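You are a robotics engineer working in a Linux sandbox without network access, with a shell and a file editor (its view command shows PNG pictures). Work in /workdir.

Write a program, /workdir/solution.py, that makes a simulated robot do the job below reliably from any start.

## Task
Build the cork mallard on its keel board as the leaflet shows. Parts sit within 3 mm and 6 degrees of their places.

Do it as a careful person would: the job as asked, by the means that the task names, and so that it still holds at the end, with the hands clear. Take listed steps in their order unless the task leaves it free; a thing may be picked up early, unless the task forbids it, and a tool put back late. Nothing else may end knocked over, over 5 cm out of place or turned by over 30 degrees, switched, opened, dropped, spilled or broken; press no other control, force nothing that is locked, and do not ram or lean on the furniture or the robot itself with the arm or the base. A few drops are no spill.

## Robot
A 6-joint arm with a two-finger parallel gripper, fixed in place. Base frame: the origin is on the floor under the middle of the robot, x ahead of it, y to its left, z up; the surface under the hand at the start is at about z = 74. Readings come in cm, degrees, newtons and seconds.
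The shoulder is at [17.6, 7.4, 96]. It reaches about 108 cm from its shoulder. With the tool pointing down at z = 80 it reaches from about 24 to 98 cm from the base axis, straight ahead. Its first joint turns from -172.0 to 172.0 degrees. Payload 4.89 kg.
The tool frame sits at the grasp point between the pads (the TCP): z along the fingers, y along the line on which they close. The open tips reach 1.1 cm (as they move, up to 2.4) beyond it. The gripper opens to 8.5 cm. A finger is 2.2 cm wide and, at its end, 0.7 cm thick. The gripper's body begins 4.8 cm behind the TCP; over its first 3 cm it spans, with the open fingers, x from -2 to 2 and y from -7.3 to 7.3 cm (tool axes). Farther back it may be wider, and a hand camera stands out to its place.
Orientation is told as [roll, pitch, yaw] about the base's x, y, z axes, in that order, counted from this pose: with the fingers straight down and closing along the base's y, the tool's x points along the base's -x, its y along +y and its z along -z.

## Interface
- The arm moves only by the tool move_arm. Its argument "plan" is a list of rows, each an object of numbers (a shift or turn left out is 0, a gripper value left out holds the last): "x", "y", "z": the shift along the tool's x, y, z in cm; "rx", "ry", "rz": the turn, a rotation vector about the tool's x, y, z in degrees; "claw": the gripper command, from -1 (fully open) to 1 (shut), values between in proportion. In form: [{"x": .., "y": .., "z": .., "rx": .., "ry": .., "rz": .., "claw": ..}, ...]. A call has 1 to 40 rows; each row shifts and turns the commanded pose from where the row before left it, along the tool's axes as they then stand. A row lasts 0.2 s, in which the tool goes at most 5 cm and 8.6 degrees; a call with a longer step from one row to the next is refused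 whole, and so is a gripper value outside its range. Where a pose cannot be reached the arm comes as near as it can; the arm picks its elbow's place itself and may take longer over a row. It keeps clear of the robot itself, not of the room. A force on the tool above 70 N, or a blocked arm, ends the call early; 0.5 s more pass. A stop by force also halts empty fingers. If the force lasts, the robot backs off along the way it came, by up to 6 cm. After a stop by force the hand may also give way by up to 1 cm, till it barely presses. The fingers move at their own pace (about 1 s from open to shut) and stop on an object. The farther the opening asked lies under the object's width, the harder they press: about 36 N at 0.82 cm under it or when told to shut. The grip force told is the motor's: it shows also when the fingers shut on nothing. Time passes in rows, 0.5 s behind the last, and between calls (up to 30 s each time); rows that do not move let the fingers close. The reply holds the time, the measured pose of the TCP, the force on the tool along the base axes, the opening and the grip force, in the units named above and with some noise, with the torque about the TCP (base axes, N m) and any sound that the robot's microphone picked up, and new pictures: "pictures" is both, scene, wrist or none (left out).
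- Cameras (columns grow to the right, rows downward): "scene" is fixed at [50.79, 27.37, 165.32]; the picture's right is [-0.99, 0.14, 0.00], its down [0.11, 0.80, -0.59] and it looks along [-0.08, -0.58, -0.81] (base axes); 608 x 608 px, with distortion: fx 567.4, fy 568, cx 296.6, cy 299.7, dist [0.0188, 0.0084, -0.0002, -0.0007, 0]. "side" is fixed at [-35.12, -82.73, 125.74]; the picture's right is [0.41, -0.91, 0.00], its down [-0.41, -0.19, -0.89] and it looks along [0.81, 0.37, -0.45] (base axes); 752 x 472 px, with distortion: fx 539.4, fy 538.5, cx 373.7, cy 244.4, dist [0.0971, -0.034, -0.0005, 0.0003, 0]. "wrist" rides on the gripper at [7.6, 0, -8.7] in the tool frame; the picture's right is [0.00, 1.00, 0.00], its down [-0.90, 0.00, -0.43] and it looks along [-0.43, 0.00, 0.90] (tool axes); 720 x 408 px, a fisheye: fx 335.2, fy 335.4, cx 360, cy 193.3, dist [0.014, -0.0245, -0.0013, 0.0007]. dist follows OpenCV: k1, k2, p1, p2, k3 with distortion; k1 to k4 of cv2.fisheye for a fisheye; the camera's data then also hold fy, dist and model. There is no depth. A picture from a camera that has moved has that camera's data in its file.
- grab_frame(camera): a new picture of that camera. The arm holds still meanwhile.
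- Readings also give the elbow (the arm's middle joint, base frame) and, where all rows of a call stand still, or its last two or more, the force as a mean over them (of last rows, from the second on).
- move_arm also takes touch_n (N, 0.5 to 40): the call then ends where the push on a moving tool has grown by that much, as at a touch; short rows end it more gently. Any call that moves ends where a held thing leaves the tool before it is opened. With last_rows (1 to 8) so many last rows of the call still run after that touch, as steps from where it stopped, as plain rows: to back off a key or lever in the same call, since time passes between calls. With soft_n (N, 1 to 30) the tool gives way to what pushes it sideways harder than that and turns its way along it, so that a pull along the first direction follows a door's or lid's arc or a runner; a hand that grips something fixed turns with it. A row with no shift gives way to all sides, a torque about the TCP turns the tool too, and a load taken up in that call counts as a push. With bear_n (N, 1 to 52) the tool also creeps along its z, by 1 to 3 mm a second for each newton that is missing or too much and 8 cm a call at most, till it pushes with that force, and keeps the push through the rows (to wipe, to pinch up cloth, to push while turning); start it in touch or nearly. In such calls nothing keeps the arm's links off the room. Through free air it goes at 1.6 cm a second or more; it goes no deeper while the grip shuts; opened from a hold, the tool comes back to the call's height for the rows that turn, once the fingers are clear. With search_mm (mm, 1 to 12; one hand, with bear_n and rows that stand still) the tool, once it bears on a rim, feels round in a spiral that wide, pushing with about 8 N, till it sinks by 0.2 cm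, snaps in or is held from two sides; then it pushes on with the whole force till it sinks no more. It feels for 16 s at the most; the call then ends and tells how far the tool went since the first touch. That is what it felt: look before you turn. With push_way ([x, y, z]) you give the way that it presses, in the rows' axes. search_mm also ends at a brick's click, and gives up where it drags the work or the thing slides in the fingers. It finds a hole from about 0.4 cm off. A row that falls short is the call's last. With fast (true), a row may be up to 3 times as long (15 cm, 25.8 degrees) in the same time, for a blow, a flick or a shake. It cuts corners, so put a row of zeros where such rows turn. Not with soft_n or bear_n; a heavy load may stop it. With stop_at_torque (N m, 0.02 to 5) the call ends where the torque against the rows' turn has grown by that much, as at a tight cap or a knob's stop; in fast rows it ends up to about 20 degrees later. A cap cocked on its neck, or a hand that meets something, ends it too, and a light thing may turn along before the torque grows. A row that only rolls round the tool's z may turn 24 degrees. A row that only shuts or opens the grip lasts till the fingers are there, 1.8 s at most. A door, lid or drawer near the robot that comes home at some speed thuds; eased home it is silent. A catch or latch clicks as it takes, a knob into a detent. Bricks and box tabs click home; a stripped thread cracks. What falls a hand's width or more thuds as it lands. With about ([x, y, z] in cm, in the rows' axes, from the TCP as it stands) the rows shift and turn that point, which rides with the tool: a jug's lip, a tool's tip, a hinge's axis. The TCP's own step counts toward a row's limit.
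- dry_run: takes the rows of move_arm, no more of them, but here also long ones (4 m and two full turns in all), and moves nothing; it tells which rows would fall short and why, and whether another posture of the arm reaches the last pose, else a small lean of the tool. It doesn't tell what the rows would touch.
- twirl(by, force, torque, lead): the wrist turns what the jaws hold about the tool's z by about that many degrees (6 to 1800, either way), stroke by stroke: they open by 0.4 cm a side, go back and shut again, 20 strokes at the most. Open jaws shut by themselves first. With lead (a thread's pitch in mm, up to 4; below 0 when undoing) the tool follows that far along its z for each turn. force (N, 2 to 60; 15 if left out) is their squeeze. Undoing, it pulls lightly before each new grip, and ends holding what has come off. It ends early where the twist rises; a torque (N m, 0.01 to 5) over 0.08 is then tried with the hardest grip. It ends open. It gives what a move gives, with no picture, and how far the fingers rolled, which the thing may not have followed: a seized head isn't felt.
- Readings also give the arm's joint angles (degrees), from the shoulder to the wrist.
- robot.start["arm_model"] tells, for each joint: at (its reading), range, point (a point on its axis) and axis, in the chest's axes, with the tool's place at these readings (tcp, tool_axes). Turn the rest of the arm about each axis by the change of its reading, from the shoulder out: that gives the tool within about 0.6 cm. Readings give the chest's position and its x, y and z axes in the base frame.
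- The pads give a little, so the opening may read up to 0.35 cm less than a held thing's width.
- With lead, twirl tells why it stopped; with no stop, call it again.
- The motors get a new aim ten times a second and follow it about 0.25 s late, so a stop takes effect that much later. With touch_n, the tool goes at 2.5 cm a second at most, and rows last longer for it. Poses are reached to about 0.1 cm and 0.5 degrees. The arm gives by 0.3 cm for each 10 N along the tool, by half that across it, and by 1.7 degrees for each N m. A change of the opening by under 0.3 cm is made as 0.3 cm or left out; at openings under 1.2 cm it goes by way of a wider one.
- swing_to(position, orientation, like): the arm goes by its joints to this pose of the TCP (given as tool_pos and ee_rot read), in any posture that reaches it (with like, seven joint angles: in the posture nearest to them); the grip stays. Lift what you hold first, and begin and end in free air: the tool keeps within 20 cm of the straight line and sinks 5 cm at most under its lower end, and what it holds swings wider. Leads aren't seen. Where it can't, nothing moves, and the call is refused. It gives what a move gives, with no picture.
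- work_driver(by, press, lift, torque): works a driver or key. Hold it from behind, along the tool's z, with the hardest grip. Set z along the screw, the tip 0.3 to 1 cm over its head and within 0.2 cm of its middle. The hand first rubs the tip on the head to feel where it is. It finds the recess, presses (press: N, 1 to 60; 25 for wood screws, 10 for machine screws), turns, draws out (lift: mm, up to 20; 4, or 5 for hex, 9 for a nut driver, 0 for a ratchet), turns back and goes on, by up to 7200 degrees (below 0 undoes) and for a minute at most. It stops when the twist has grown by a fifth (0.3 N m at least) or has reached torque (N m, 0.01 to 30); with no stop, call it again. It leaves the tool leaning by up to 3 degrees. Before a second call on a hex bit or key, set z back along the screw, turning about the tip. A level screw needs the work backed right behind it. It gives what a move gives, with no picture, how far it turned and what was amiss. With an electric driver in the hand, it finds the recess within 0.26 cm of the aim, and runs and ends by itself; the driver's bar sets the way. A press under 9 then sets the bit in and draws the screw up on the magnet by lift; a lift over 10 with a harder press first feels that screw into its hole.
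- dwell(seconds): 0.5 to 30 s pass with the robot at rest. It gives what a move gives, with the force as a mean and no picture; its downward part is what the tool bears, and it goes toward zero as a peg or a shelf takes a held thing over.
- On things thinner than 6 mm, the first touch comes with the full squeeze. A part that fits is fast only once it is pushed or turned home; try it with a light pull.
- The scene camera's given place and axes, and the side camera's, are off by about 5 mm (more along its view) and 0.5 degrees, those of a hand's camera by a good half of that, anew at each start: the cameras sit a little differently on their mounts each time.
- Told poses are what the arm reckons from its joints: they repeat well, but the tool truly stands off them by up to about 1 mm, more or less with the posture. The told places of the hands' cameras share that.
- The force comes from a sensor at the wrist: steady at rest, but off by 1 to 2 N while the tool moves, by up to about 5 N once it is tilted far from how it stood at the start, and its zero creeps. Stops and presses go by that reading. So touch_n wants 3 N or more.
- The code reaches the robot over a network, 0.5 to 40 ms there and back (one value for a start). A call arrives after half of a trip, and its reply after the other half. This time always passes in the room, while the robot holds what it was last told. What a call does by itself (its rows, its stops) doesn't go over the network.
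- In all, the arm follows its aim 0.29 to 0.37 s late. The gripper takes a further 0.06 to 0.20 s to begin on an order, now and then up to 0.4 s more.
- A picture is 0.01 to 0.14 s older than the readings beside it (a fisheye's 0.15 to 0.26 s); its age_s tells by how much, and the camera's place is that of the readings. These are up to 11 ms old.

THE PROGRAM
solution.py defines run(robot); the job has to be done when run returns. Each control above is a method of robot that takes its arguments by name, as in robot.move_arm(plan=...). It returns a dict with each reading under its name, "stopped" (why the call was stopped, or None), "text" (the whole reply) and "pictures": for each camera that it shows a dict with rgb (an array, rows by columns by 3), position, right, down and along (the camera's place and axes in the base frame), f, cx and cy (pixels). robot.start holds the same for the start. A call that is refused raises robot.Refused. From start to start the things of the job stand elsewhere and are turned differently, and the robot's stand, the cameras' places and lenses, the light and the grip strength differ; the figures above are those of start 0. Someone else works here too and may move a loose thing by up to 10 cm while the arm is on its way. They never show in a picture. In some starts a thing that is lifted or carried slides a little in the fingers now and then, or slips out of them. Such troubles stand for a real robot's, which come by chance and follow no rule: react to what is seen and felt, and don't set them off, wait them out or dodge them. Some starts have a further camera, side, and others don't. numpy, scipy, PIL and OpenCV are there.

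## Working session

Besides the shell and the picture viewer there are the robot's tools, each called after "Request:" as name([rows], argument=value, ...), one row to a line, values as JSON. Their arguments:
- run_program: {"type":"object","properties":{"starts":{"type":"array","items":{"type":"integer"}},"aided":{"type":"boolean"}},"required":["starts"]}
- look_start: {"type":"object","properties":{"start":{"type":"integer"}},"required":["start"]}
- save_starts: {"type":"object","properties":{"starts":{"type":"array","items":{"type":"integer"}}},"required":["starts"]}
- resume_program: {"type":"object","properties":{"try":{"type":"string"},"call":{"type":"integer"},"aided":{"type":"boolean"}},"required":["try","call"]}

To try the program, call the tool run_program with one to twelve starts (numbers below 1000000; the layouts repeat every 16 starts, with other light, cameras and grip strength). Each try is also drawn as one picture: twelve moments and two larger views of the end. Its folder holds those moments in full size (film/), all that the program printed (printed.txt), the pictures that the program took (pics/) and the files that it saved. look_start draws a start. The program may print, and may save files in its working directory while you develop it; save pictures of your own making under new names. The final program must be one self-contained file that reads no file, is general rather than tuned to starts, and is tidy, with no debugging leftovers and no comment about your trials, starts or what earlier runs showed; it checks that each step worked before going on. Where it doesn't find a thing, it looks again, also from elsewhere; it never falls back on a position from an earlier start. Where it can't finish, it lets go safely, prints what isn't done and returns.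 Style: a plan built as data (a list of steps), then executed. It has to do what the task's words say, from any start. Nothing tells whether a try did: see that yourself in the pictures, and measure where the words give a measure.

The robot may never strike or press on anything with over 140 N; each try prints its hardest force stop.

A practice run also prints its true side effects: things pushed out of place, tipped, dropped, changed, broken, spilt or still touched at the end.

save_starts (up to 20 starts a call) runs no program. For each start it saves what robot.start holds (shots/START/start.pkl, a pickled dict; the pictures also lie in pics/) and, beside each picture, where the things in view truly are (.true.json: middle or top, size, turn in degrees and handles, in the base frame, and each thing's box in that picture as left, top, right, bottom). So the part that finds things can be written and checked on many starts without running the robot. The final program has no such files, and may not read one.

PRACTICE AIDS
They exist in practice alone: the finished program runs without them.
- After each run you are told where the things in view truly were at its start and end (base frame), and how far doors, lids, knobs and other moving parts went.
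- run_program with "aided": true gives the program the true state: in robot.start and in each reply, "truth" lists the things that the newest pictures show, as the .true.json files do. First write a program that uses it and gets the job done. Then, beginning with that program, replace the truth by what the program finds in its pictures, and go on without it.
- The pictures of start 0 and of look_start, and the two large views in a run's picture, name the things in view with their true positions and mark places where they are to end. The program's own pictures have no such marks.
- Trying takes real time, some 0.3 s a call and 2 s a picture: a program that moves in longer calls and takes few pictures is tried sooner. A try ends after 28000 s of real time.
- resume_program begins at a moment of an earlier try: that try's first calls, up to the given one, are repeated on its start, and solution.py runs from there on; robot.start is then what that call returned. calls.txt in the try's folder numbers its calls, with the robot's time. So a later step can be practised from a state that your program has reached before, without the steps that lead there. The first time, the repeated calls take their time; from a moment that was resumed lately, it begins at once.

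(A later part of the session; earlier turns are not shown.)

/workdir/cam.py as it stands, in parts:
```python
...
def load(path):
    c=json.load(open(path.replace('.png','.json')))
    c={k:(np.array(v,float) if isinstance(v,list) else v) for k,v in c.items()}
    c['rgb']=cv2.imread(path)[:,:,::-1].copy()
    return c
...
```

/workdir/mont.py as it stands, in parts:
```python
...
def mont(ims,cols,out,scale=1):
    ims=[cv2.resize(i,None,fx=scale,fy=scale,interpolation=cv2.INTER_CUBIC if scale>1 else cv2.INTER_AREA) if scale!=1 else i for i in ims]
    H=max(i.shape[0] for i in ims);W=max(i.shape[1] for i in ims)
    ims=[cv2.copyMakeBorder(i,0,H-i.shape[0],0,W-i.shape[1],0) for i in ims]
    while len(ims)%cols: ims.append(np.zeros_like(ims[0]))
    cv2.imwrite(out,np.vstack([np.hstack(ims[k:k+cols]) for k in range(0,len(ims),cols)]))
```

```bash
cd /workdir; cat proto.py; cat m5.py; cat cam.py; cat mont.py; cat shapefit.py; cat col.py
```

```text
# ======== prototype
def overlay(name,view,mount,items):
    im=cv2.resize(np.clip(view.rgb,0,255).astype(np.uint8)[:,:,::-1],None,fx=2,fy=2,interpolation=cv2.INTER_CUBIC)
    for shape,place in items:
        m=match_edges(view,view.camera(mount),shape,place,3)
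        if m is None: continue
        p=m['pixels']-m['offset'][:,None]*m['outward']
        for q,o,w in zip(p,m['offset'],m['weight']):
            col=(0,0,255) if w<.1 else (0,255,0) if abs(o)<.7 else (255,0,255)
            cv2.circle(im,tuple(np.round(((q+.5)*2-.5)*16).astype(int)),20,col,-1,cv2.LINE_AA,4)
    overlay.n+=1
    cv2.putText(im,f'{overlay.n} {name}',(200,30),0,1,(0,255,255),2)
    cv2.imwrite(f'o{overlay.n:03d}.jpg',im)
overlay.n=0
def P(T): return f'{np.round(T[:3,3],2)} {np.round(turn_of(T),1)}'
def run(robot):
    np.set_printoptions(suppress=True,linewidth=200)
    arm=Arm(robot); print(arm.length,arm.offset,arm.link,arm.hand,arm.joints(arm.tool))
    orig=robot.move_arm
    def logged(**kw):
        o=orig(**kw)
        extra=[l for l in o['text'].split('\n') if l.split(':')[0] not in ('clock','tool_pos','ee_rot','contact_force','ft_torque','gripper_width','finger_force','joint angles','elbow','chest position','chest axes','mean force') and 'joints allow' not in l]
        print('   ','d',np.round(np.array(o['tool_pos'])-arm.aim[:3,3],2),np.round(turn_of(tool_pose(o)@inverse(arm.aim)),1),len(kw['plan']),{k:v for k,v in kw.items() if k!='plan'},o['clock'],o['tool_pos'],o['ee_rot'],'F',o['contact_force'],'w',o['gripper_width'],o['finger_force'],o['stopped'],[e[:150] for e in extra if 'truth' not in e[:10] and 'pics/' not in e])
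        return o
    class R: move_arm=staticmethod(logged)
    arm.robot=R
    truth=robot.start['truth']
    def find(name,k=0):
        t=[t for t in truth if t['name']==name]
        return t[k]
    t=find('keel board'); K=flat(*t['centre'][:2],78.25,t['yaw'])@flat(-.15,0,0)
    def travel(T,z=95,**kw):
        up=arm.aim.copy();up[2,3]=max(z,up[2,3]);ov=T.copy();ov[2,3]=max(z,T[2,3])
        arm.move(up,ov,T,**kw)
    views=[]
    for h,x,z in ((0,3,12),(90,0,13),(-90,0,13),(180,-3,12)):
        T=K@hand_at(x,0,z,h)
        if not arm.reaches(T): T=T@pose(turn=(0,0,15))
        travel(T,90);views.append(arm.view())
    f=fit_shape(KEEL.shape,K,views,np.zeros(6),(1,1,1,0,0,3),(16,10,6,4,3,2,2),mount_spread=(.4,.4,.4,.5,.5,.5))
    print('keel',P(f.place),f.score,f.mount.round(2))
    K=f.place
    arm.move(behind_tips(K@hand_at(-.1,0,10,180),0),opening=0,still=3)
    arm.move(behind_tips(K@hand_at(-.1,0,2,180),0))
    arm.move(behind_tips(K@hand_at(-.1,0,-1.5,180),0),step=.2,touch_n=4)
    K[2,3]=arm.tool[2,3]-tip_reach(arm.opening)
    arm.move(K@hand_at(-2,0,6,180));views.append(arm.view())
    f=fit_shape(KEEL.shape,K,views,f.mount,(1,1,0,0,0,3),(16,10,6,4,3,2,2),mount_spread=(1,1,1,1,1,1))
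    print('keel',P(f.place),f.score,f.mount.round(2))
    K,mount=f.place,f.mount
    for v in views: overlay('keel',v,mount,[(KEEL.shape,K)])
    table=K[2,3]-KEEL_HEIGHT
    built=[(KEEL.shape,K)]
    plan=[(WEIGHT,0,0,(2.4,0,0),PEG_TOP),(WEIGHT,1,0,(-2.6,0,0),PEG_TOP),(TAN_RING,0,-.1,(0,0,0),POST_TOP),(DARK_RING,0,-.1,(0,0,1.8),POST_TOP),(NOTCHED_RING,0,-.1,(0,0,3.55),POST_TOP),
      (TAIL,0,3.15,(-8,0,4.3),DOWEL_TOP),(BACK,0,-.1,(0,0,5.3),POST_TOP),(COLLAR,0,0,(8,0,6.2),POST_TOP),(HEAD,0,-.7,(8,0,7.1),POST_TOP),(BILL,0,-1.3,(11.42,0,9.66),None)]
    truth=[*truth,*[]]
    todo=[(*p,find(p[0].name,p[1]),0) for p in plan]
    def again():
        arm.follow([],opening=8.5);travel(shifted(G,(0,0,12)),90);arm.view()
        c=[u for u in arm.reading['truth'] if u['name']==kind.name and u['centre'][2]<78]
        c.sort(key=lambda u:norm(np.subtract(u['centre'],t['centre'])))
        print('LOST',c[:1])
        if c and c[0]['tilt']<5 and n<4: todo.insert(0,(kind,k,off,seat,top,c[0],n+1))
    while todo:
        kind,k,off,seat,top,t,n=todo.pop(0)
        print('==',kind.name)
        place=flat(*t['centre'][:2],table,t['yaw'])@flat(off,0,0)
        S=K@pose(seat)
        for g in kind.grips:
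            if arm.reaches(place@g.tips@pose((0,0,-10))) and arm.reaches(S@g.tips): break
        else: print('no grip');continue
        wide=g.width+(2 if g.width>3 else 1.6)
        travel(shifted(behind_tips(place@g.tips,g.width),(0,0,6)),opening=8.5);v=arm.view()
        f=fit_shape(kind.shape,place,[v],mount,(1,1,0,0,0,8 if kind is not WEIGHT else 0),(14,8,5,3,2,2))
        overlay(kind.name,v,mount,[(kind.shape,f.place)]);print('table',P(inverse(place)@f.place),f.score)
        place=f.place;G=behind_tips(place@g.tips,g.width)
        if f.score<.5: again();continue
        arm.move(shifted(G,(0,0,3.5)),opening=wide,still=3)
        arm.move(G,step=.5,touch_n=6)
        arm.follow([],opening=0);arm.follow([],still=2)
        hold=inverse(arm.tool)@place
        def in_hand(hold,tag,others=()):
            v=arm.view();tips=arm.tool@pose((0,0,tip_reach(arm.opening)-.5))
            f=fit_shape(kind.shape,arm.tool@hold,[v],mount,(.3,.1,.05,2,2,3),(8,5,3,2,2),tips,others)
            overlay(kind.name+tag,v,mount,[(kind.shape,f.place)]);print(tag,P(inverse(arm.tool@hold)@f.place),f.score)
            return inverse(arm.tool)@f.place
        hold=in_hand(hold,' gripped')
        way=np.array([0,0,-1.]) if top else -K[:3,0]
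        depth=top-seat[2] if top else 1.5
        T=S@inverse(hold)
        hover=shifted(T,-way*(depth+1))
        travel(hover,78.25+8.55+1.5+g.tips[2,3]+2.4,step=3)
        if arm.opening<1: again();continue
        hold=in_hand(hold,' hover')
        T=S@inverse(hold)
        arm.move(shifted(T,-way*(depth+.4)))
        print('err',P(inverse(S)@arm.tool@hold))
        arm.move(shifted(T,way*.6),step=.25,touch_n=8)
        if kind in (HEAD,BILL):
            print('end',P(inverse(S)@arm.tool@hold))
            for _ in range(3): arm.move(shifted(arm.aim,way*.2),still=2);print('push',P(inverse(S)@arm.tool@hold),arm.reading['mean force'])
            arm.move(shifted(arm.aim,-way*.6),still=2)
        print('end',P(inverse(S)@arm.tool@hold))
        hold=in_hand(hold,' seated');print('end',P(inverse(S)@arm.tool@hold))
        arm.follow([],opening=arm.opening+1.0,still=3)
        arm.move(shifted(arm.aim,(0,0,6)));arm.follow([],opening=8.5)
        v=arm.view();f=fit_shape(kind.shape,S,[v],mount,(.3,.3,.3,1,1,3),(8,5,3,2,2))
        overlay(kind.name+' done',v,mount,[(kind.shape,f.place)]);print('done',P(inverse(S)@f.place),f.score)
        if kind is HEAD: 
            arm.move(K@hand_at(16,0,16,180)@pose(turn=(0,-25,0)));v0=arm.view()
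            arm.move(K@hand_at(10,0,17,180));v=arm.view();f=fit_shape(kind.shape,S,[v,v0],mount,(.3,.3,.3,1,1,3),(8,5,3,2,2));overlay('head',v0,mount,[(kind.shape,f.place)])
            overlay(kind.name+' done',v,mount,[(kind.shape,f.place)]);print('done',P(inverse(S)@f.place),f.score)
    arm.move(shifted(arm.aim,(0,0,8)))
from shapefit import *
S=.3
def pp(**k): return {a:(b if isinstance(b,tuple) else (b,S)) for a,b in k.items()}
def head(r0,r1,cx,cz,a,b,c,fx,sw,sh,sz,ex,ey,ez,er,n,tone=ANY):
    pts=[]
    top=(fx-cx)/a
    for t in np.linspace(-1.5,1,18):
        s=np.sin(t) if t<=0 else t*top
        k=(1-abs(s)**n)**(1/n)
        pts.append(np.column_stack([np.full(32,cx+a*s),circle(k)*(b,c)+(0,cz)]))
    face=pts[-1]
    return Shape(Solid(np.concatenate(pts),tone),Solid(stack((circle(r0),0),(circle(r1),3)),tone,keep=lambda p:p[:,2]<2.5),
       Solid(ball((ex,ey,ez),(er,er,er),5),(0.3,-1.2,0)),Solid(ball((ex,-ey,ez),(er,er,er),5),(0.3,-1.2,0)),
       Rim([(fx,-sw,sz-sh),(fx,sw,sz-sh),(fx,sw,sz+sh),(fx,-sw,sz+sh)],(0,1.5,0),(0,1.5,0),EX))
A=lambda c,yaw,x:flat(c[0],c[1],74,yaw)@flat(x,0,0)
hp=lambda:pp(r0=1.83,r1=1.68,cx=.85,cz=3.83,a=2.95,b=2,c=2.1,fx=3.42,sw=.63,sh=.43,sz=3.45,ex=1.95,ey=1.75,ez=4.4,er=.25,n=(2.2,1))
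hv=[wv(3,n) for n in (14,19,100,104,108)]+[wv(4,n) for n in (69,71,72,76,80)]
items=[dict(name='head',jit=.02,build=lambda tone=tone,**k:head(**k,tone=tone),params=hp(),place=A((68.6,-50.9),54,-.7),views=hv) for tone in (ANY,(-.5,0,-.7),(-.8,.5,-.5))]
mount=np.load('mount0.npy')
mount=shapefit(items,mount,[.0001]*6,(8,6,4,3,2,2,2))
mont([draw(v,shifted(v.camera(mount),it['J'][v.name]),it['shape'],it['place'],size=310) for it in items for v in it['views'][-6:]][:24],6,'v/a.png')
import numpy as np, cv2, json, pickle
def load(path):
    c=json.load(open(path.replace('.png','.json')))
    c={k:(np.array(v,float) if isinstance(v,list) else v) for k,v in c.items()}
    c['rgb']=cv2.imread(path)[:,:,::-1].copy()
    return c
def axes(c): return np.array([c['right'],c['down'],c['along']],float)
def project(c,P):
    P=np.asarray(P,float); q=(P-c['position'])@axes(c).T
    d=c['dist']
    if c['model']=='fisheye':
        r=np.hypot(q[...,0],q[...,1]); t=np.arctan2(r,q[...,2]); t2=t*t
        s=t*(1+t2*(d[0]+t2*(d[1]+t2*(d[2]+t2*d[3]))))/np.maximum(r,1e-9)
        x,y=q[...,0]*s,q[...,1]*s
    else:
        a,b=q[...,0]/q[...,2],q[...,1]/q[...,2]; r2=a*a+b*b
        k=1+r2*(d[0]+r2*(d[1]+r2*d[4]))
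        x=a*k+2*d[2]*a*b+d[3]*(r2+2*a*a); y=b*k+d[2]*(r2+2*b*b)+2*d[3]*a*b
    return np.stack([c['f']*x+c['cx'],c['fy']*y+c['cy']],-1)
def ray(c,uv):
    uv=np.asarray(uv,float); x=(uv[...,0]-c['cx'])/c['f']; y=(uv[...,1]-c['cy'])/c['fy']; d=c['dist']
    if c['model']=='fisheye':
        td=np.hypot(x,y); t=td.copy()
        for _ in range(20):
            t2=t*t; t=td/(1+t2*(d[0]+t2*(d[1]+t2*(d[2]+t2*d[3]))))
        s=np.sin(t)/np.maximum(td,1e-9); q=np.stack([x*s,y*s,np.cos(t)],-1)
    else:
        a,b=x.copy(),y.copy()
        for _ in range(10):
            r2=a*a+b*b; k=1+r2*(d[0]+r2*(d[1]+r2*d[4]))
            a=(x-2*d[2]*a*b-d[3]*(r2+2*a*a))/k; b=(y-d[2]*(r2+2*b*b)-2*d[3]*a*b)/k
        q=np.stack([a,b,np.ones_like(a)],-1); q/=np.linalg.norm(q,axis=-1,keepdims=True)
    return q@axes(c)
def onplane(c,uv,z):
    r=ray(c,uv); return c['position']+r*((z-c['position'][2])/r[...,2])[...,None]
def tri(obs):
    A=np.zeros((3,3));b=np.zeros(3)
    for c,uv in obs:
        r=ray(c,np.array([uv],float))[0];M=np.eye(3)-np.outer(r,r);A+=M;b+=M@c['position']
    return np.linalg.solve(A,b)
def truth(i):
    T={}
    for c in ['scene','wrist','side']:
        for th in json.load(open(f'/workdir/shots/{i}/pics/000_{c}.true.json'))['things']:
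            T[(th['name'],tuple(th['centre']))]=th
    return list(T.values())
import cv2,sys,glob,numpy as np
def mont(ims,cols,out,scale=1):
    ims=[cv2.resize(i,None,fx=scale,fy=scale,interpolation=cv2.INTER_CUBIC if scale>1 else cv2.INTER_AREA) if scale!=1 else i for i in ims]
    H=max(i.shape[0] for i in ims);W=max(i.shape[1] for i in ims)
    ims=[cv2.copyMakeBorder(i,0,H-i.shape[0],0,W-i.shape[1],0) for i in ims]
    while len(ims)%cols: ims.append(np.zeros_like(ims[0]))
    cv2.imwrite(out,np.vstack([np.hstack(ims[k:k+cols]) for k in range(0,len(ims),cols)]))
import sys; sys.path.insert(0,'/workdir/src')
from a_vision import *
import cam as C, glob
from mont import mont
MOUNT=np.eye(4);MOUNT[:3,:3]=Rotation.from_matrix(np.array([[0,1,0],[-.9026,0,-.4305],[-.4305,0,.9026]]).T).as_matrix();MOUNT[:3,3]=(7.63,0,-8.66)
def wv(run,n,opening=8.5):
    c=C.load(f'{glob.glob(f"/workdir/runs/{run:03d}_*")[0]}/pics/{n:03d}_wrist.png');v=View(c)
    v=View(c,v.told@inverse(MOUNT),opening);v.raw=c['rgb'];v.name=f'{run}/{n}';return v
def draw(v,camera,shape,place,reach=2.5,S=3,pad=15,size=None,others=()):
    m=match_edges(v,camera,shape,place,reach,others)
    raw=v.raw if hasattr(v,'raw') else np.clip(v.rgb,0,255).astype(np.uint8)
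    if m is None: return raw[:,:,::-1].copy()
    p=m['pixels']-m['offset'][:,None]*m['outward']
    lo=np.maximum(p.min(0)-pad,0).astype(int);hi=(p.max(0)+pad).astype(int)
    im=raw[lo[1]:hi[1],lo[0]:hi[0],::-1]
    if size: S=min(size/im.shape[0],size/im.shape[1])
    im=cv2.resize(im,None,fx=S,fy=S,interpolation=cv2.INTER_CUBIC)
    for q,o,w in zip(p,m['offset'],m['weight']):
        col=(0,0,255) if w<.1 else (0,255,0) if abs(o)<.7 else (255,0,255)
        cv2.circle(im,tuple(np.round(((q-lo+.5)*S-.5)*16).astype(int)),16,col,-1,cv2.LINE_AA,4)
    cv2.putText(im,getattr(v,'name',''),(3,14),0,.5,(0,255,255))
    return im
def shapefit(items,mount,mount_spread,reaches=(6,4,3,2,2)):
    """items: dict(name, build(params, raw)->Shape, params{name:(value,spread)}, place, views)"""
    for reach in reaches:
        keys=[];sp=list(mount_spread);data=[]
        for it in items:
            it['k0']=len(sp);sp+=list(it.get('spread',[.5,.5,0,0,0,3]))+[s for v,s in it['params'].values()]
            P={k:v for k,(v,s) in it['params'].items()}
            sh=it['build'](**P);it['shape']=sh
            off=np.cumsum([0]+[len(p.points) for p in sh.pieces])
            it['dV']=[(it['build'](**{**P,k:P[k]+.01}).points-sh.points)/.01 if it['params'][k][1] else sh.points*0 for k in P]
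            for v in it['views']:
                m=match_edges(v,shifted(v.camera(mount),it.setdefault('J',{}).setdefault(v.name,np.zeros(3))),sh,it['place'],reach)
                if m is None: continue
                e=m['edges'];o=off[e[:,12].astype(int)]
                data.append((it,v,m,len(sp),o+e[:,13].astype(int),o+e[:,14].astype(int),e[:,15:16]));sp+=[it.get('jit',0)]*3
        def misses(x):
            out=[];W=[]
            for it in items:
                k=it['k0'];it['V']=it['shape'].points+sum(a*b for a,b in zip(x[k+6:],it['dV']));it['T']=it['place']@pose(x[k:k+3],x[k+3:k+6])
            for it,v,m,kk,i,j,t in data:
                q=v.pixels(apply(inverse(shifted(v.camera(mount+x[:6]),it['J'][v.name]+x[kk:kk+3]))@it['T'],it['V'][i]*(1-t)+it['V'][j]*t))
                out.append(np.sum((q-m['pixels'])*m['outward'],1));W.append(m['weight'])
            return np.concatenate(out),np.concatenate(W)
        sp=np.array(sp,float);x=settle(misses,np.zeros(len(sp)),sp,max(.7,reach/2.5),6)
        e,w=misses(x)
        for it,v,m,kk,i,j,t in data: it['J'][v.name]=it['J'][v.name]+x[kk:kk+3]
        mount=mount+x[:6]
        for it in items:
            it['place']=it['T'];k=it['k0']+6
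            it['params']={n:(v+d,s) for (n,(v,s)),d in zip(it['params'].items(),x[k:])}
    print('mount',mount.round(3),'median',np.median(abs(e[w>.3])).round(3))
    for it in items:
        it['shape']=it['build'](**{k:v for k,(v,s) in it['params'].items()})
        print(it['name'],it['place'][:3,3].round(2),turn_of(it['place']).round(2),{k:round(float(v),3) for k,(v,s) in it['params'].items()})
    return mount
import numpy as np,pickle,cam,cv2
exec(open('src/a_vision.py').read()+open('src/b_parts.py').read()+open('src/c_arm.py').read())
np.set_printoptions(suppress=True,linewidth=200,precision=2)
kinds={k.name:k for k in (KEEL,WEIGHT,TAN_RING,DARK_RING,NOTCHED_RING,TAIL,BACK,COLLAR,HEAD,BILL)}
off={'tail board':3.15,'mallard head':-.7,'bill':-1.3}
ring=[(x,y,1.75) for x,y in ((0,4),(0,-4),(3,4),(3,-4),(-3,3.8),(-3,-3.8),(7,2.4),(7,-2.4),(10,0))]
spots={'keel board':[(x,y,0) for x in (-5,0,5) for y in (-3,3)],'ballast weight':[(1.05*np.cos(a),1.05*np.sin(a),1.4) for a in range(6)],
'tan cork ring':ring,'dark cork ring':ring,'notched cork ring':ring,'tail board':[(x,y,1) for x in (-1,-2) for y in (-1,1)],'cork back':[(x,y,1.7) for x in (-4,0,4) for y in (-3,3)],
'neck collar':[(1.35,0,.9),(-1.35,0,.9),(0,1.35,.9),(0,-1.35,.9)],'mallard head':[(x,y,4) for x in (0,1.5) for y in (-.8,.8)],'bill':[(x,0,1) for x in (.8,1.5,2.2)]}
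data=[]
for i in range(16):
    st=pickle.load(open(f'shots/{i}/start.pkl','rb'));T=cam.truth(i)
    for cn,pic in st['pictures'].items():
        v=View(pic,tool_pose(st),8.5) if cn=='wrist' else View(pic)
        C=v.camera(np.zeros(6));rows=[];tab=[]
        for t in T:
            if t['name'] not in kinds: continue
            k=kinds[t['name']];pl=flat(*t['centre'][:2],78.2 if k is KEEL else 74,t['yaw'])@flat(off.get(k.name,0),0,0)
            f=fit_shape(k.shape,pl,[v],np.zeros(6),(1,1,0,0,0,1),(8,5,3,2))
            if f.score<.55: continue
            px=v.pixels(apply(inverse(C)@f.place,spots[k.name]))
            if not v.inside(px).all(): continue
            rows.append((k.name,np.median(v.colours(px),0)))
            h=[(f.place[0,3]+9*np.cos(a),f.place[1,3]+9*np.sin(a),74) for a in np.arange(20)*.314]
            px=v.pixels(apply(inverse(C),h));c=v.colours(px)[v.inside(px)];tab+=list(c[c[:,2]>c[:,0]*1.15])
        if not tab: continue
        tb=np.median(tab,0)
        data+=[(i,cn,n,c,tb) for n,c in rows]+[(i,cn,'table',c,tb) for c in tab[::5]]
        print(i,cn,tb,len(rows))
pickle.dump(data,open('v/col.pkl','wb'))
def feat(c):
    l=np.log(c+8);return np.stack([l.mean(-1),l[...,0]-l[...,2],l[...,1]-(l[...,0]+l[...,2])/2],-1)
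for n in list(kinds)+['table']:
    c=np.array([d[3] for d in data if d[2]==n]);tb=np.array([d[4] for d in data if d[2]==n])
    print(f'{n:18}',len(c),np.median(c,0).round(),'abs',*np.percentile(feat(c),[2,50,98],axis=0).T,'rel',*np.percentile(feat(c)-feat(tb),[2,50,98],axis=0).T)
```

View /workdir/start0/pics/000_scene.png

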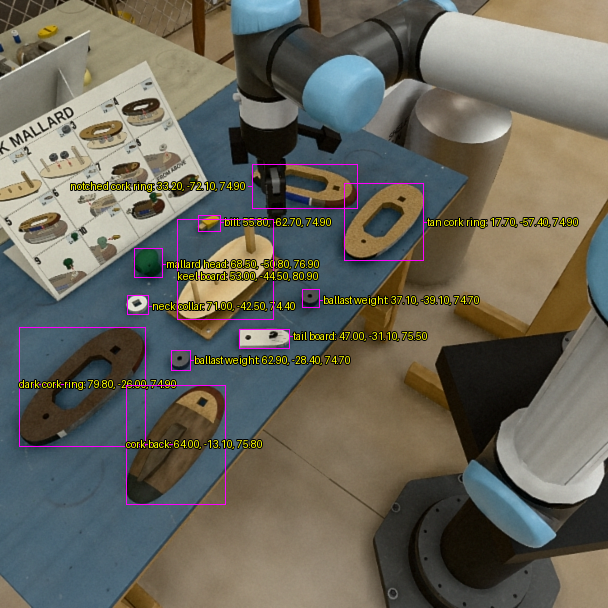

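```bash
cd /workdir; ls runs; ls runs/007_start3 | head -100; ls runs/007_start3/pics | head -20; cat shots/0/pics/000_scene.true.json | head -c 3000; python -c "
import pickle
s=pickle.load(open('shots/3/start.pkl','rb'))
print(s.keys()); print({k:list(v.keys()) for k,v in s['pictures'].items()})
for i in range(16):
    s=pickle.load(open(f'shots/{i}/start.pkl','rb')); print(i,s['tool_pos'],s['ee_rot'],list(s['pictures']),s['pictures']['scene']['position'])
"
```

```text
002_start4
003_start0
004_start0
005_start0
006_start0
007_start1
007_start2
007_start3
calls.txt
film
film.png
o001.jpg
o002.jpg
o003.jpg
o004.jpg
o005.jpg
o006.jpg
o007.jpg
o008.jpg
o009.jpg
o010.jpg
o011.jpg
o012.jpg
o013.jpg
o014.jpg
o015.jpg
o016.jpg
o017.jpg
o018.jpg
o019.jpg
o020.jpg
o021.jpg
o022.jpg
o023.jpg
o024.jpg
o025.jpg
o026.jpg
o027.jpg
o028.jpg
o029.jpg
o030.jpg
o031.jpg
o032.jpg
o033.jpg
o034.jpg
o035.jpg
o036.jpg
o037.jpg
o038.jpg
o039.jpg
o040.jpg
o041.jpg
o042.jpg
o043.jpg
o044.jpg
o045.jpg
o046.jpg
o047.jpg
o048.jpg
o049.jpg
o050.jpg
o051.jpg
o052.jpg
pics
printed.txt
solution.py
000_scene.json
000_scene.png
000_side.json
000_side.png
000_wrist.json
000_wrist.png
002_wrist.json
002_wrist.png
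005_wrist.json
005_wrist.png
008_wrist.json
008_wrist.png
010_wrist.json
010_wrist.png
017_wrist.json
017_wrist.png
020_wrist.json
020_wrist.png
026_wrist.json
026_wrist.png
{"time_s": 0.0, "things": [{"name": "ballast weight", "centre": [62.9, -28.4, 74.7], "size": [3.4, 3.2, 1.4], "yaw": -105.0, "tilt": 0, "foot_top_z": [74.0, 75.4], "box": [171, 350, 190, 370]}, {"name": "ballast weight", "centre": [37.1, -39.1, 74.7], "size": [3.4, 3.2, 1.4], "yaw": 10.0, "tilt": 0, "foot_top_z": [74.0, 75.4], "box": [302, 289, 319, 307]}, {"name": "tan cork ring", "centre": [17.7, -57.4, 74.9], "size": [25.7, 11.1, 1.8], "yaw": -135.0, "tilt": 0, "foot_top_z": [74.0, 75.8], "box": [344, 183, 423, 260]}, {"name": "dark cork ring", "centre": [79.8, -26.0, 74.9], "size": [26.0, 11.2, 1.7], "yaw": -133.0, "tilt": 0, "foot_top_z": [74.0, 75.7], "box": [19, 327, 145, 446]}, {"name": "notched cork ring", "centre": [33.2, -72.1, 74.9], "size": [25.1, 10.8, 1.7], "yaw": 154.0, "tilt": 0, "foot_top_z": [74.0, 75.7], "box": [252, 164, 357, 208]}, {"name": "tail board", "centre": [47.0, -31.1, 75.5], "size": [9.4, 3.6, 3.0], "yaw": -7.0, "tilt": 0, "foot_top_z": [74.0, 77.0], "box": [239, 329, 289, 348]}, {"name": "cork back", "centre": [64.0, -13.1, 75.8], "size": [22.3, 9.6, 3.6], "yaw": -127.0, "tilt": 0, "foot_top_z": [74.0, 77.6], "box": [126, 385, 225, 504]}, {"name": "neck collar", "centre": [71.0, -42.5, 74.4], "size": [3.9, 3.9, 0.9], "yaw": 29.0, "tilt": 0, "foot_top_z": [74.0, 74.9], "box": [127, 295, 148, 314]}, {"name": "mallard head", "centre": [68.5, -50.8, 76.9], "size": [5.5, 3.9, 5.8], "yaw": 54.0, "tilt": 0, "foot_top_z": [74.0, 79.8], "box": [134, 248, 162, 277]}, {"name": "bill", "centre": [55.8, -62.7, 74.9], "size": [5.5, 2.1, 1.8], "yaw": -140.0, "tilt": 0, "foot_top_z":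 [74.0, 75.8], "box": [198, 215, 220, 231]}, {"name": "keel board", "centre": [53.0, -44.5, 80.9], "size": [24.4, 10.5, 11.8], "yaw": -135.0, "tilt": 0, "foot_top_z": [75.0, 86.8], "box": [177, 219, 273, 319]}]}dict_keys(['stopped', 'text', 'clock', 'tool_pos', 'ee_rot', 'contact_force', 'ft_torque', 'gripper_width', 'finger_force', 'joint angles', 'elbow', 'chest position', 'chest axes', 'pictures', 'arm_model'])
{'scene': ['position', 'right', 'down', 'along', 'f', 'cx', 'cy', 'fy', 'dist', 'model', 'age_s', 'rgb'], 'wrist': ['position', 'right', 'down', 'along', 'f', 'cx', 'cy', 'fy', 'dist', 'model', 'age_s', 'rgb'], 'side': ['position', 'right', 'down', 'along', 'f', 'cx', 'cy', 'fy', 'dist', 'model', 'age_s', 'rgb']}
0 [44.29, -35.26, 106.22] [-0.1, -0.1, 0.0] ['scene', 'wrist', 'side'] [ 50.79  27.37 165.32]
1 [55.99, 2.92, 104.06] [0.0, -0.1, 0.0] ['scene', 'wrist', 'side'] [ 95.93  20.53 157.71]
2 [29.04, -53.82, 105.68] [0.0, 0.0, 0.0] ['scene', 'wrist', 'side'] [ 69.55  60.24 166.95]
3 [43.94, -17.75, 100.93] [-0.1, 0.0, 0.0] ['scene', 'wrist', 'side'] [102.45  57.21 163.88]
4 [60.42, -20.39, 107.24] [0.0, 0.0, 0.0] ['scene', 'wrist', 'side'] [-23.26 -51.32 166.41]
5 [46.01, -18.7, 109.01] [0.0, 0.0, 0.1] ['scene', 'wrist', 'side'] [-19.83 -59.95 149.56]
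6 [58.7, -5.37, 106.01] [0.0, 0.0, 0.0] ['scene', 'wrist', 'side'] [ 87.93  24.67 179.52]
7 [5.13, -43.49, 101.94] [0.0, 0.0, 0.0] ['scene', 'wrist', 'side'] [ 64.34  33.42 143.09]
8 [11.5, -41.63, 111.09] [0.0, 0.0, 0.0] ['scene', 'wrist', 'side'] [-15.63 -82.53 152.2 ]
9 [18.87, -52.18, 104.39] [0.0, 0.0, 0.0] ['scene', 'wrist', 'side'] [ 65.58  20.23 165.31]
10 [6.77, -64.28, 109.97] [0.0, 0.0, 0.0] ['scene', 'wrist', 'side'] [ 88.29  38.67 191.84]
11 [41.31, -39.65, 110.0] [0.0, 0.0, 0.0] ['scene', 'wrist', 'side'] [ 57.47  42.43 165.96]
12 [49.66, -4.82, 100.74] [-0.1, -0.1, 0.1] ['scene', 'wrist', 'side'] [-22.25 -63.09 207.16]
13 [50.9, -19.45, 101.02] [0.0, 0.0, 0.0] ['scene', 'wrist', 'side'] [ -1.55 -68.31 173.12]
14 [-4.35, -55.92, 108.08] [-0.1, -0.1, 0.0] ['scene', 'wrist', 'side'] [-25.18 -88.85 155.07]
15 [35.5, -32.75, 104.66] [0.0, -0.1, 0.0] ['scene', 'wrist', 'side'] [ 95.3   26.34 146.75]
```

```bash
cd /workdir; python -c "
import cv2
from mont import mont
mont([cv2.imread(f'shots/{i}/pics/000_scene.png') for i in range(16)],4,'v/a.png',0.75)
mont([cv2.imread(f'shots/{i}/pics/000_wrist.png') for i in range(16)],4,'v/b.png',0.62)
"; cat runs/007_start3/printed.txt | head -80 | cut -c1-260
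```

```text
81.69705359911555 13.384161 10.001411000000003 24.206824000000005 (40.124099544567265, np.float64(-43.69314002337457), np.float64(-43.693183611236925))
    d [-0.01  0.02 -0.05] [0.2 0.1 0. ] 20 {} 4.8 [58.07, -46.5, 90.2] [-0.2, 0.1, -135.0] F [-0.5, 1.0, -0.2] w 8.5 0.2 None []
    d [-0.01  0.04 -0.05] [0.2 0.1 0. ] 2 {'pictures': 'wrist'} 5.8 [58.07, -46.48, 90.2] [-0.2, 0.1, -135.0] F [-0.3, 1.0, 0.1] w 8.5 0.0 None []
    d [ 0.02  0.   -0.02] [-0.1  0.1  0.2] 14 {} 9.3 [60.23, -44.39, 91.23] [-0.2, 0.0, -44.8] F [-0.1, 0.4, -1.1] w 8.5 0.0 None []
    d [ 0.02  0.   -0.02] [-0.1  0.1  0.2] 2 {'pictures': 'wrist'} 10.4 [60.23, -44.39, 91.23] [-0.2, 0.0, -44.8] F [-0.1, 0.2, -1.0] w 8.5 0.0 None []
    d [ 0.04  0.01 -0.01] [0. 0. 0.] 24 {} 16.0 [60.25, -44.38, 91.24] [0.0, 0.0, 120.0] F [-0.2, 0.1, 0.0] w 8.5 0.1 None []
    d [0.04 0.01 0.  ] [0. 0. 0.] 2 {'pictures': 'wrist'} 17.1 [60.25, -44.38, 91.25] [0.0, 0.0, 120.0] F [-0.4, 0.0, -0.2] w 8.5 0.1 None []
    d [ 0.09  0.02 -0.05] [-0.1  0.1  0.2] 13 {} 20.4 [62.42, -42.25, 90.2] [0.0, 0.1, 45.2] F [0.5, -0.1, -0.2] w 8.5 0.0 None []
    d [ 0.08  0.02 -0.04] [-0.1  0.1  0.2] 2 {'pictures': 'wrist'} 21.5 [62.41, -42.25, 90.21] [0.0, 0.1, 45.2] F [0.3, -0.1, 0.1] w 8.5 0.1 None []
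keel [ 60.24 -44.37  78.14] [  -0.    -0.  -135.2] 0.9548914442801862 [-0.23 -0.06  0.07 -0.2  -0.07  0.3 ]
    d [ 0.02  0.05 -0.01] [0. 0. 0.] 4 {} 23.1 [60.33, -44.25, 90.53] [0.0, 0.0, 44.8] F [0.2, -0.1, -0.5] w 0.0 20.4 None []
    d [-0.    0.04 -0.05] [0. 0. 0.] 3 {} 24.4 [60.31, -44.26, 82.49] [0.0, 0.0, 44.8] F [0.4, 0.7, -0.3] w 0.0 20.0 None []
    d [ 0.07 -0.01  1.55] [0. 0. 0.] 19 {'touch_n': 4} 27.6 [60.38, -44.31, 80.59] [0.0, 0.0, 44.8] F [0.2, 0.0, 0.4] w 0.0 14.9 stopped in row 13: the force on the tool changed by as much as was asked; the commanded pose now lies on the row's line, as far alo
    d [-0.05  0.01 -0.  ] [0. 0. 0.] 2 {} 28.7 [61.61, -42.95, 84.19] [0.0, 0.0, 44.8] F [0.1, 0.5, -0.7] w 0.0 20.2 None []
    d [-0.06 -0.01 -0.01] [0. 0. 0.] 2 {'pictures': 'wrist'} 29.8 [61.6, -42.97, 84.18] [0.0, 0.0, 44.8] F [0.0, 0.5, -0.8] w 0.0 19.9 None []
keel [ 60.24 -44.37  78.19] [  -0.    -0.  -135.2] 0.9525141537508255 [-0.21 -0.    0.02 -0.12 -0.11  0.27]
== ballast weight
    d [-0.06  0.02 -0.  ] [0.3 0.  0. ] 26 {} 36.0 [43.64, -46.98, 82.51] [-0.1, 0.3, -104.0] F [0.4, 0.1, -0.1] w 8.5 0.0 None []
    d [-0.06  0.01  0.01] [0.2 0.  0. ] 2 {'pictures': 'wrist'} 37.1 [43.64, -46.99, 82.52] [-0.1, 0.2, -104.0] F [0.5, 0.3, 0.0] w 8.5 0.1 None []
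table [-0.02 -0.07  0.  ] [ 0.  0. -0.] 0.9067955558944156
    d [-0.03 -0.   -0.02] [0.2 0.  0. ] 4 {} 38.6 [43.61, -46.97, 79.99] [-0.1, 0.2, -104.0] F [-0.2, 0.0, 0.3] w 5.42 0.1 None []
    d [-0.03  0.01 -0.01] [0.2 0.  0. ] 8 {'touch_n': 6} 40.9 [43.61, -46.96, 76.5] [-0.1, 0.2, -104.0] F [0.3, 0.2, -0.2] w 5.42 0.0 None []
    d [-0.03  0.01 -0.01] [0.2 0.  0. ] 1 {} 42.4 [43.61, -46.96, 76.5] [-0.1, 0.2, -104.0] F [0.2, 0.5, -0.1] w 3.25 24.6 None []
    d [-0.03  0.01 -0.01] [0.2 0.  0. ] 2 {} 43.5 [43.61, -46.96, 76.5] [-0.1, 0.2, -104.0] F [0.5, 0.5, -0.2] w 3.25 24.4 None []
    d [-0.03  0.01 -0.01] [0.2 0.  0. ] 2 {'pictures': 'wrist'} 44.6 [43.61, -46.96, 76.5] [-0.1, 0.2, -104.0] F [0.4, 0.6, 0.1] w 3.25 24.6 None []
 gripped [-0.02 -0.04  0.06] [-0.  -0.1  0.2] 0.8962307911946659
    d [-0.05  0.07  0.04] [-0.1  0.   0.2] 14 {} 48.1 [58.48, -46.01, 83.48] [0.0, 0.2, -135.2] F [0.8, 0.4, -1.4] w 3.25 25.0 None []
    d [-0.05  0.07  0.01] [-0.1  0.   0.2] 2 {'pictures': 'wrist'} 49.2 [58.48, -46.01, 83.45] [0.0, 0.2, -135.2] F [1.1, 0.5, -1.2] w 3.25 25.0 None []
 hover [ 0.02 -0.   -0.01] [-0.1  0.  -0.2] 0.7518716898864539
    d [-0.05  0.04  0.06] [-0.1  0.  -0. ] 2 {} 50.3 [58.49, -46.03, 82.91] [0.0, 0.2, -135.2] F [0.7, 0.1, -1.2] w 3.25 25.5 None []
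err [ 0.01 -0.06  2.21] [ 0.  -0.1 -0. ]
    d [-0.03  0.03  0.6 ] [-0.1  0.  -0. ] 12 {'touch_n': 8} 53.3 [58.51, -46.04, 80.7] [0.0, 0.2, -135.2] F [0.3, 0.2, -0.3] w 3.25 24.4 stopped in row 12: the force on the tool changed by as much as was asked; the commanded pose now lies on the row's line, a
end [ 0.01 -0.04  0.  ] [ 0.  -0.1 -0. ]
    d [0. 0. 0.] [0. 0. 0.] 2 {'pictures': 'wrist'} 54.4 [58.51, -46.04, 80.7] [0.0, 0.2, -135.2] F [0.2, -0.1, -0.5] w 3.25 24.6 None []
 seated [ 0.02  0.01 -0.02] [-0.  -0.2  0. ] 0.7633727357092198
end [ 0.02 -0.04 -0.02] [ 0.  -0.3  0. ]
    d [0. 0. 0.] [0. 0. 0.] 3 {} 56.2 [58.51, -46.04, 80.7] [0.0, 0.2, -135.2] F [-0.2, 0.6, -0.7] w 4.27 0.0 None []
    d [ 0.01 -0.01  0.01] [ 0. -0.  0.] 3 {} 57.5 [58.52, -46.05, 86.71] [0.0, 0.2, -135.2] F [0.5, 0.5, -1.0] w 4.27 0.0 None []
    d [ 0.01 -0.01  0.  ] [ 0. -0.  0.] 1 {} 59.0 [58.52, -46.05, 86.7] [0.0, 0.2, -135.2] F [0.4, 0.5, -0.9] w 8.47 0.0 None []
    d [ 0.01 -0.01  0.  ] [ 0. -0.  0.] 2 {'pictures': 'wrist'} 60.0 [58.52, -46.05, 86.7] [0.0, 0.2, -135.2] F [0.3, 0.5, -0.9] w 8.47 0.1 None []
done [ 0.02 -0.03 -0.05] [ 0.2 -0.3 -0.3] 0.8046250465045761
== ballast weight
    d [ 0.03 -0.03 -0.  ] [-0.   0.1 -0.3] 36 {} 68.0 [68.73, -51.83, 82.51] [0.1, 0.0, 108.7] F [-0.1, -0.6, -0.2] w 8.47 0.0 None []
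    d [ 0.02 -0.03  0.02] [-0.   0.1 -0.3] 2 {'pictures': 'wrist'} 69.1 [68.72, -51.83, 82.53] [0.1, 0.0, 108.7] F [-0.1, -0.5, -0.3] w 8.47 0.0 None []
table [0.03 0.05 0.  ] [0. 0. 0.] 0.8884362444396305
    d [-0.    0.01 -0.01] [-0.   0.1  0.2] 4 {} 70.6 [68.64, -51.78, 80.0] [0.1, 0.0, 109.2] F [0.3, 0.9, -0.4] w 5.39 0.1 None []
    d [ 0.01 -0.05  0.02] [-0.   0.1  0.2] 8 {'touch_n': 6} 72.9 [68.65, -51.84, 76.53] [0.1, 0.0, 109.2] F [-0.1, 0.3, -1.1] w 5.39 0.0 None []
    d [ 0.01 -0.05  0.02] [-0.1  0.1  0.2] 1 {} 74.4 [68.65, -51.84, 76.53] [0.1, 0.1, 109.2] F [-0.2, 0.3, -0.9] w 3.25 24.6 None []
    d [ 0.01 -0.05  0.02] [-0.1  0.1  0.2] 2 {} 75.5 [68.65, -51.84, 76.53] [0.1, 0.1, 109.2] F [0.0, 0.0, -0.9] w 3.25 25.0 None []
    d [ 0.01 -0.05  0.02] [-0.1  0.1  0.2] 2 {'pictures': 'wrist'} 76.6 [68.65, -51.84, 76.53] [0.1, 0.1, 109.2] F [-0.3, 0.3, -0.8] w 3.25 24.7 None []
 gripped [-0.01  0.02  0.06] [-0.2 -0.2 -0.3] 0.8970275674647324
    d [-0.01  0.    0.04] [ 0.  -0.   0.2] 39 {} 85.1 [62.09, -42.5, 83.51] [0.3, 0.3, -134.5] F [0.0, 0.1, -2.1] w 3.25 25.0 None []
    d [0.   0.   0.01] [ 0.  -0.   0.2] 2 {'pictures': 'wrist'} 86.2 [62.1, -42.5, 83.48] [0.3, 0.3, -134.5] F [0.4, 0.2, -1.9] w 3.25 24.7 None []
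 hover [-0.03 -0.04  0.01] [-0.2 -0.  -0.4] 0.6619083030842493
    d [-0.04 -0.07 -0.  ] [ 0.2  0.2 -0.2] 2 {} 87.4 [62.05, -42.61, 82.85] [0.3, 0.3, -134.5] F [-0.4, 0.2, -2.2] w 3.25 24.4 None []
err [0.08 0.01 2.15] [-0.2 -0.  -0.2]
    d [-0.03 -0.05  0.61] [ 0.2  0.2 -0.2] 12 {'touch_n': 8} 90.3 [62.06, -42.59, 80.71] [0.2, 0.3, -134.5] F [0.3, 0.5, -0.3] w 3.25 25.1 stopped in row 12: the force on the tool changed by as much as was asked; the commanded pose now lies on the row's line, 
end [ 0.06 -0.01  0.01] [-0.3 -0.  -0.2]
    d [0. 0. 0.] [0. 0. 0.] 2 {'pictures': 'wrist'} 91.4 [62.06, -42.59, 80.71] [0.2, 0.3, -134.5] F [0.2, 0.4, -0.3] w 3.25 25.1 None []
 seated [ 0.02  0.03 -0.  ] [ 0.1 -0.3  0.3] 0.7332726893864806
end [0.07 0.02 0.01] [-0.2 -0.3  0.1]
    d [0.   0.   0.01] [0. 0. 0.] 3 {} 93.1 [62.06, -42.59, 80.72] [0.2, 0.3, -134.5] F [0.3, 0.5, -0.6] w 4.27 0.0 None []
    d [ 0.   -0.02  0.01] [-0.1 -0.1 -0. ] 3 {} 94.4 [62.06, -42.61, 86.72] [0.3, 0.3, -134.5] F [-0.2, 0.2, -0.5] w 4.27 0.0 None []
    d [ 0.01 -0.02  0.01] [-0.1 -0.1 -0. ] 1 {} 95.9 [62.07, -42.61, 86.72] [0.3, 0.3, -134.5] F [-0.2, 0.2, -0.7] w 8.47 0.1 None []
    d [ 0.01 -0.02  0.01] [-0.  0.  0.] 2 {'pictures': 'wrist'} 97.0 [62.07, -42.61, 86.72] [0.2, 0.3, -134.5] F [-0.2, 0.1, -0.5] w 8.47 0.0 None []
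done [ 0.07  0.02 -0.03] [-0.1 -0.3 -0.4] 0.8058433445764283
== tan cork ring
    d [-0.01 -0.   -0.  ] [ 0.1 -0.1  0.1] 15 {} 100.7 [29.35, -62.19, 82.61] [0.0, 0.1, -125.9] F [0.1, 0.5, -0.8] w 8.47 0.0 None []
    d [ 0.01 -0.    0.02] [ 0.1 -0.1  0.1] 2 {'pictures': 'wrist'} 101.8 [29.37, -62.19, 82.63] [0.0, 0.1, -125.9] F [0.2, 0.4, -0.5] w 8.47 0.1 None []
table [-0.06 -0.09  0.  ] [ 0.   0.  -0.3] 0.9410327695408958
    d [0.03 0.02 0.05] [ 0.1 -0.1 -0.1] 4 {} 103.4 [29.33, -62.08, 80.16] [0.0, 0.1, -126.4] F [-0.3, -0.2, 0.0] w 4.44 0.1 None []
    d [0.02 0.02 0.01] [ 0.1 -0.1 -0.1] 8 {'touch_n': 6} 105.7 [29.32, -62.08, 76.62] [0.0, 0.1, -126.4] F [-0.7, -0.1, 0.3] w 4.44 0.0 None []
    d [0.02 0.03 0.02] [ 0.1  0.  -0.1] 1 {} 107.0 [29.32, -62.07, 76.63] [-0.1, 0.1, -126.4] F [-1.0, -0.2, 0.2] w 2.73 24.9 None []
    d [0.02 0.03 0.02] [ 0.1  0.  -0.1] 2 {} 108.1 [29.32, -62.07, 76.63] [-0.1, 0.1, -126.4] F [-0.9, 0.1, 0.8] w 2.73 24.6 None []
    d [0.02 0.03 0.02] [ 0.1  0.  -0.1] 2 {'pictures': 'wrist'} 109.2 [29.32, -62.07, 76.63] [-0.1, 0.1, -126.4] F [-0.9, -0.1, 0.6] w 2.73 24.6 None []
 gripped [-0.03  0.06  0.05] [ 0.1  0.  -0.3] 0.9556813729704388
    d [ 0.1   0.   -0.02] [0.2 0.1 0.1] 20 {} 113.9 [63.28, -47.29, 90.36] [-0.4, 0.1, -134.8] F [-0.6, 0.7, -1.6] w 2.69 25.2 None []
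    d [ 0.09 -0.01 -0.01] [0.1 0.1 0.1] 2 {'pictures': 'wrist'} 115.0 [63.27, -47.3, 90.37] [-0.3, 0.1, -134.8] F [-0.5, 0.7, -1.6] w 2.69 24.6 None []
 hover [-0.01 -0.02 -0.06] [ 0.7 -0.  -0.2] 0.870461696346491
    d [ 0.03 -0.   -0.  ] [-0.2  0.1 -0.1] 2 {} 116.2 [63.25, -47.32, 89.78] [-0.8, -0.1, -134.8] F [-0.1, 0.4, -1.3] w 2.69 25.2 None []
```

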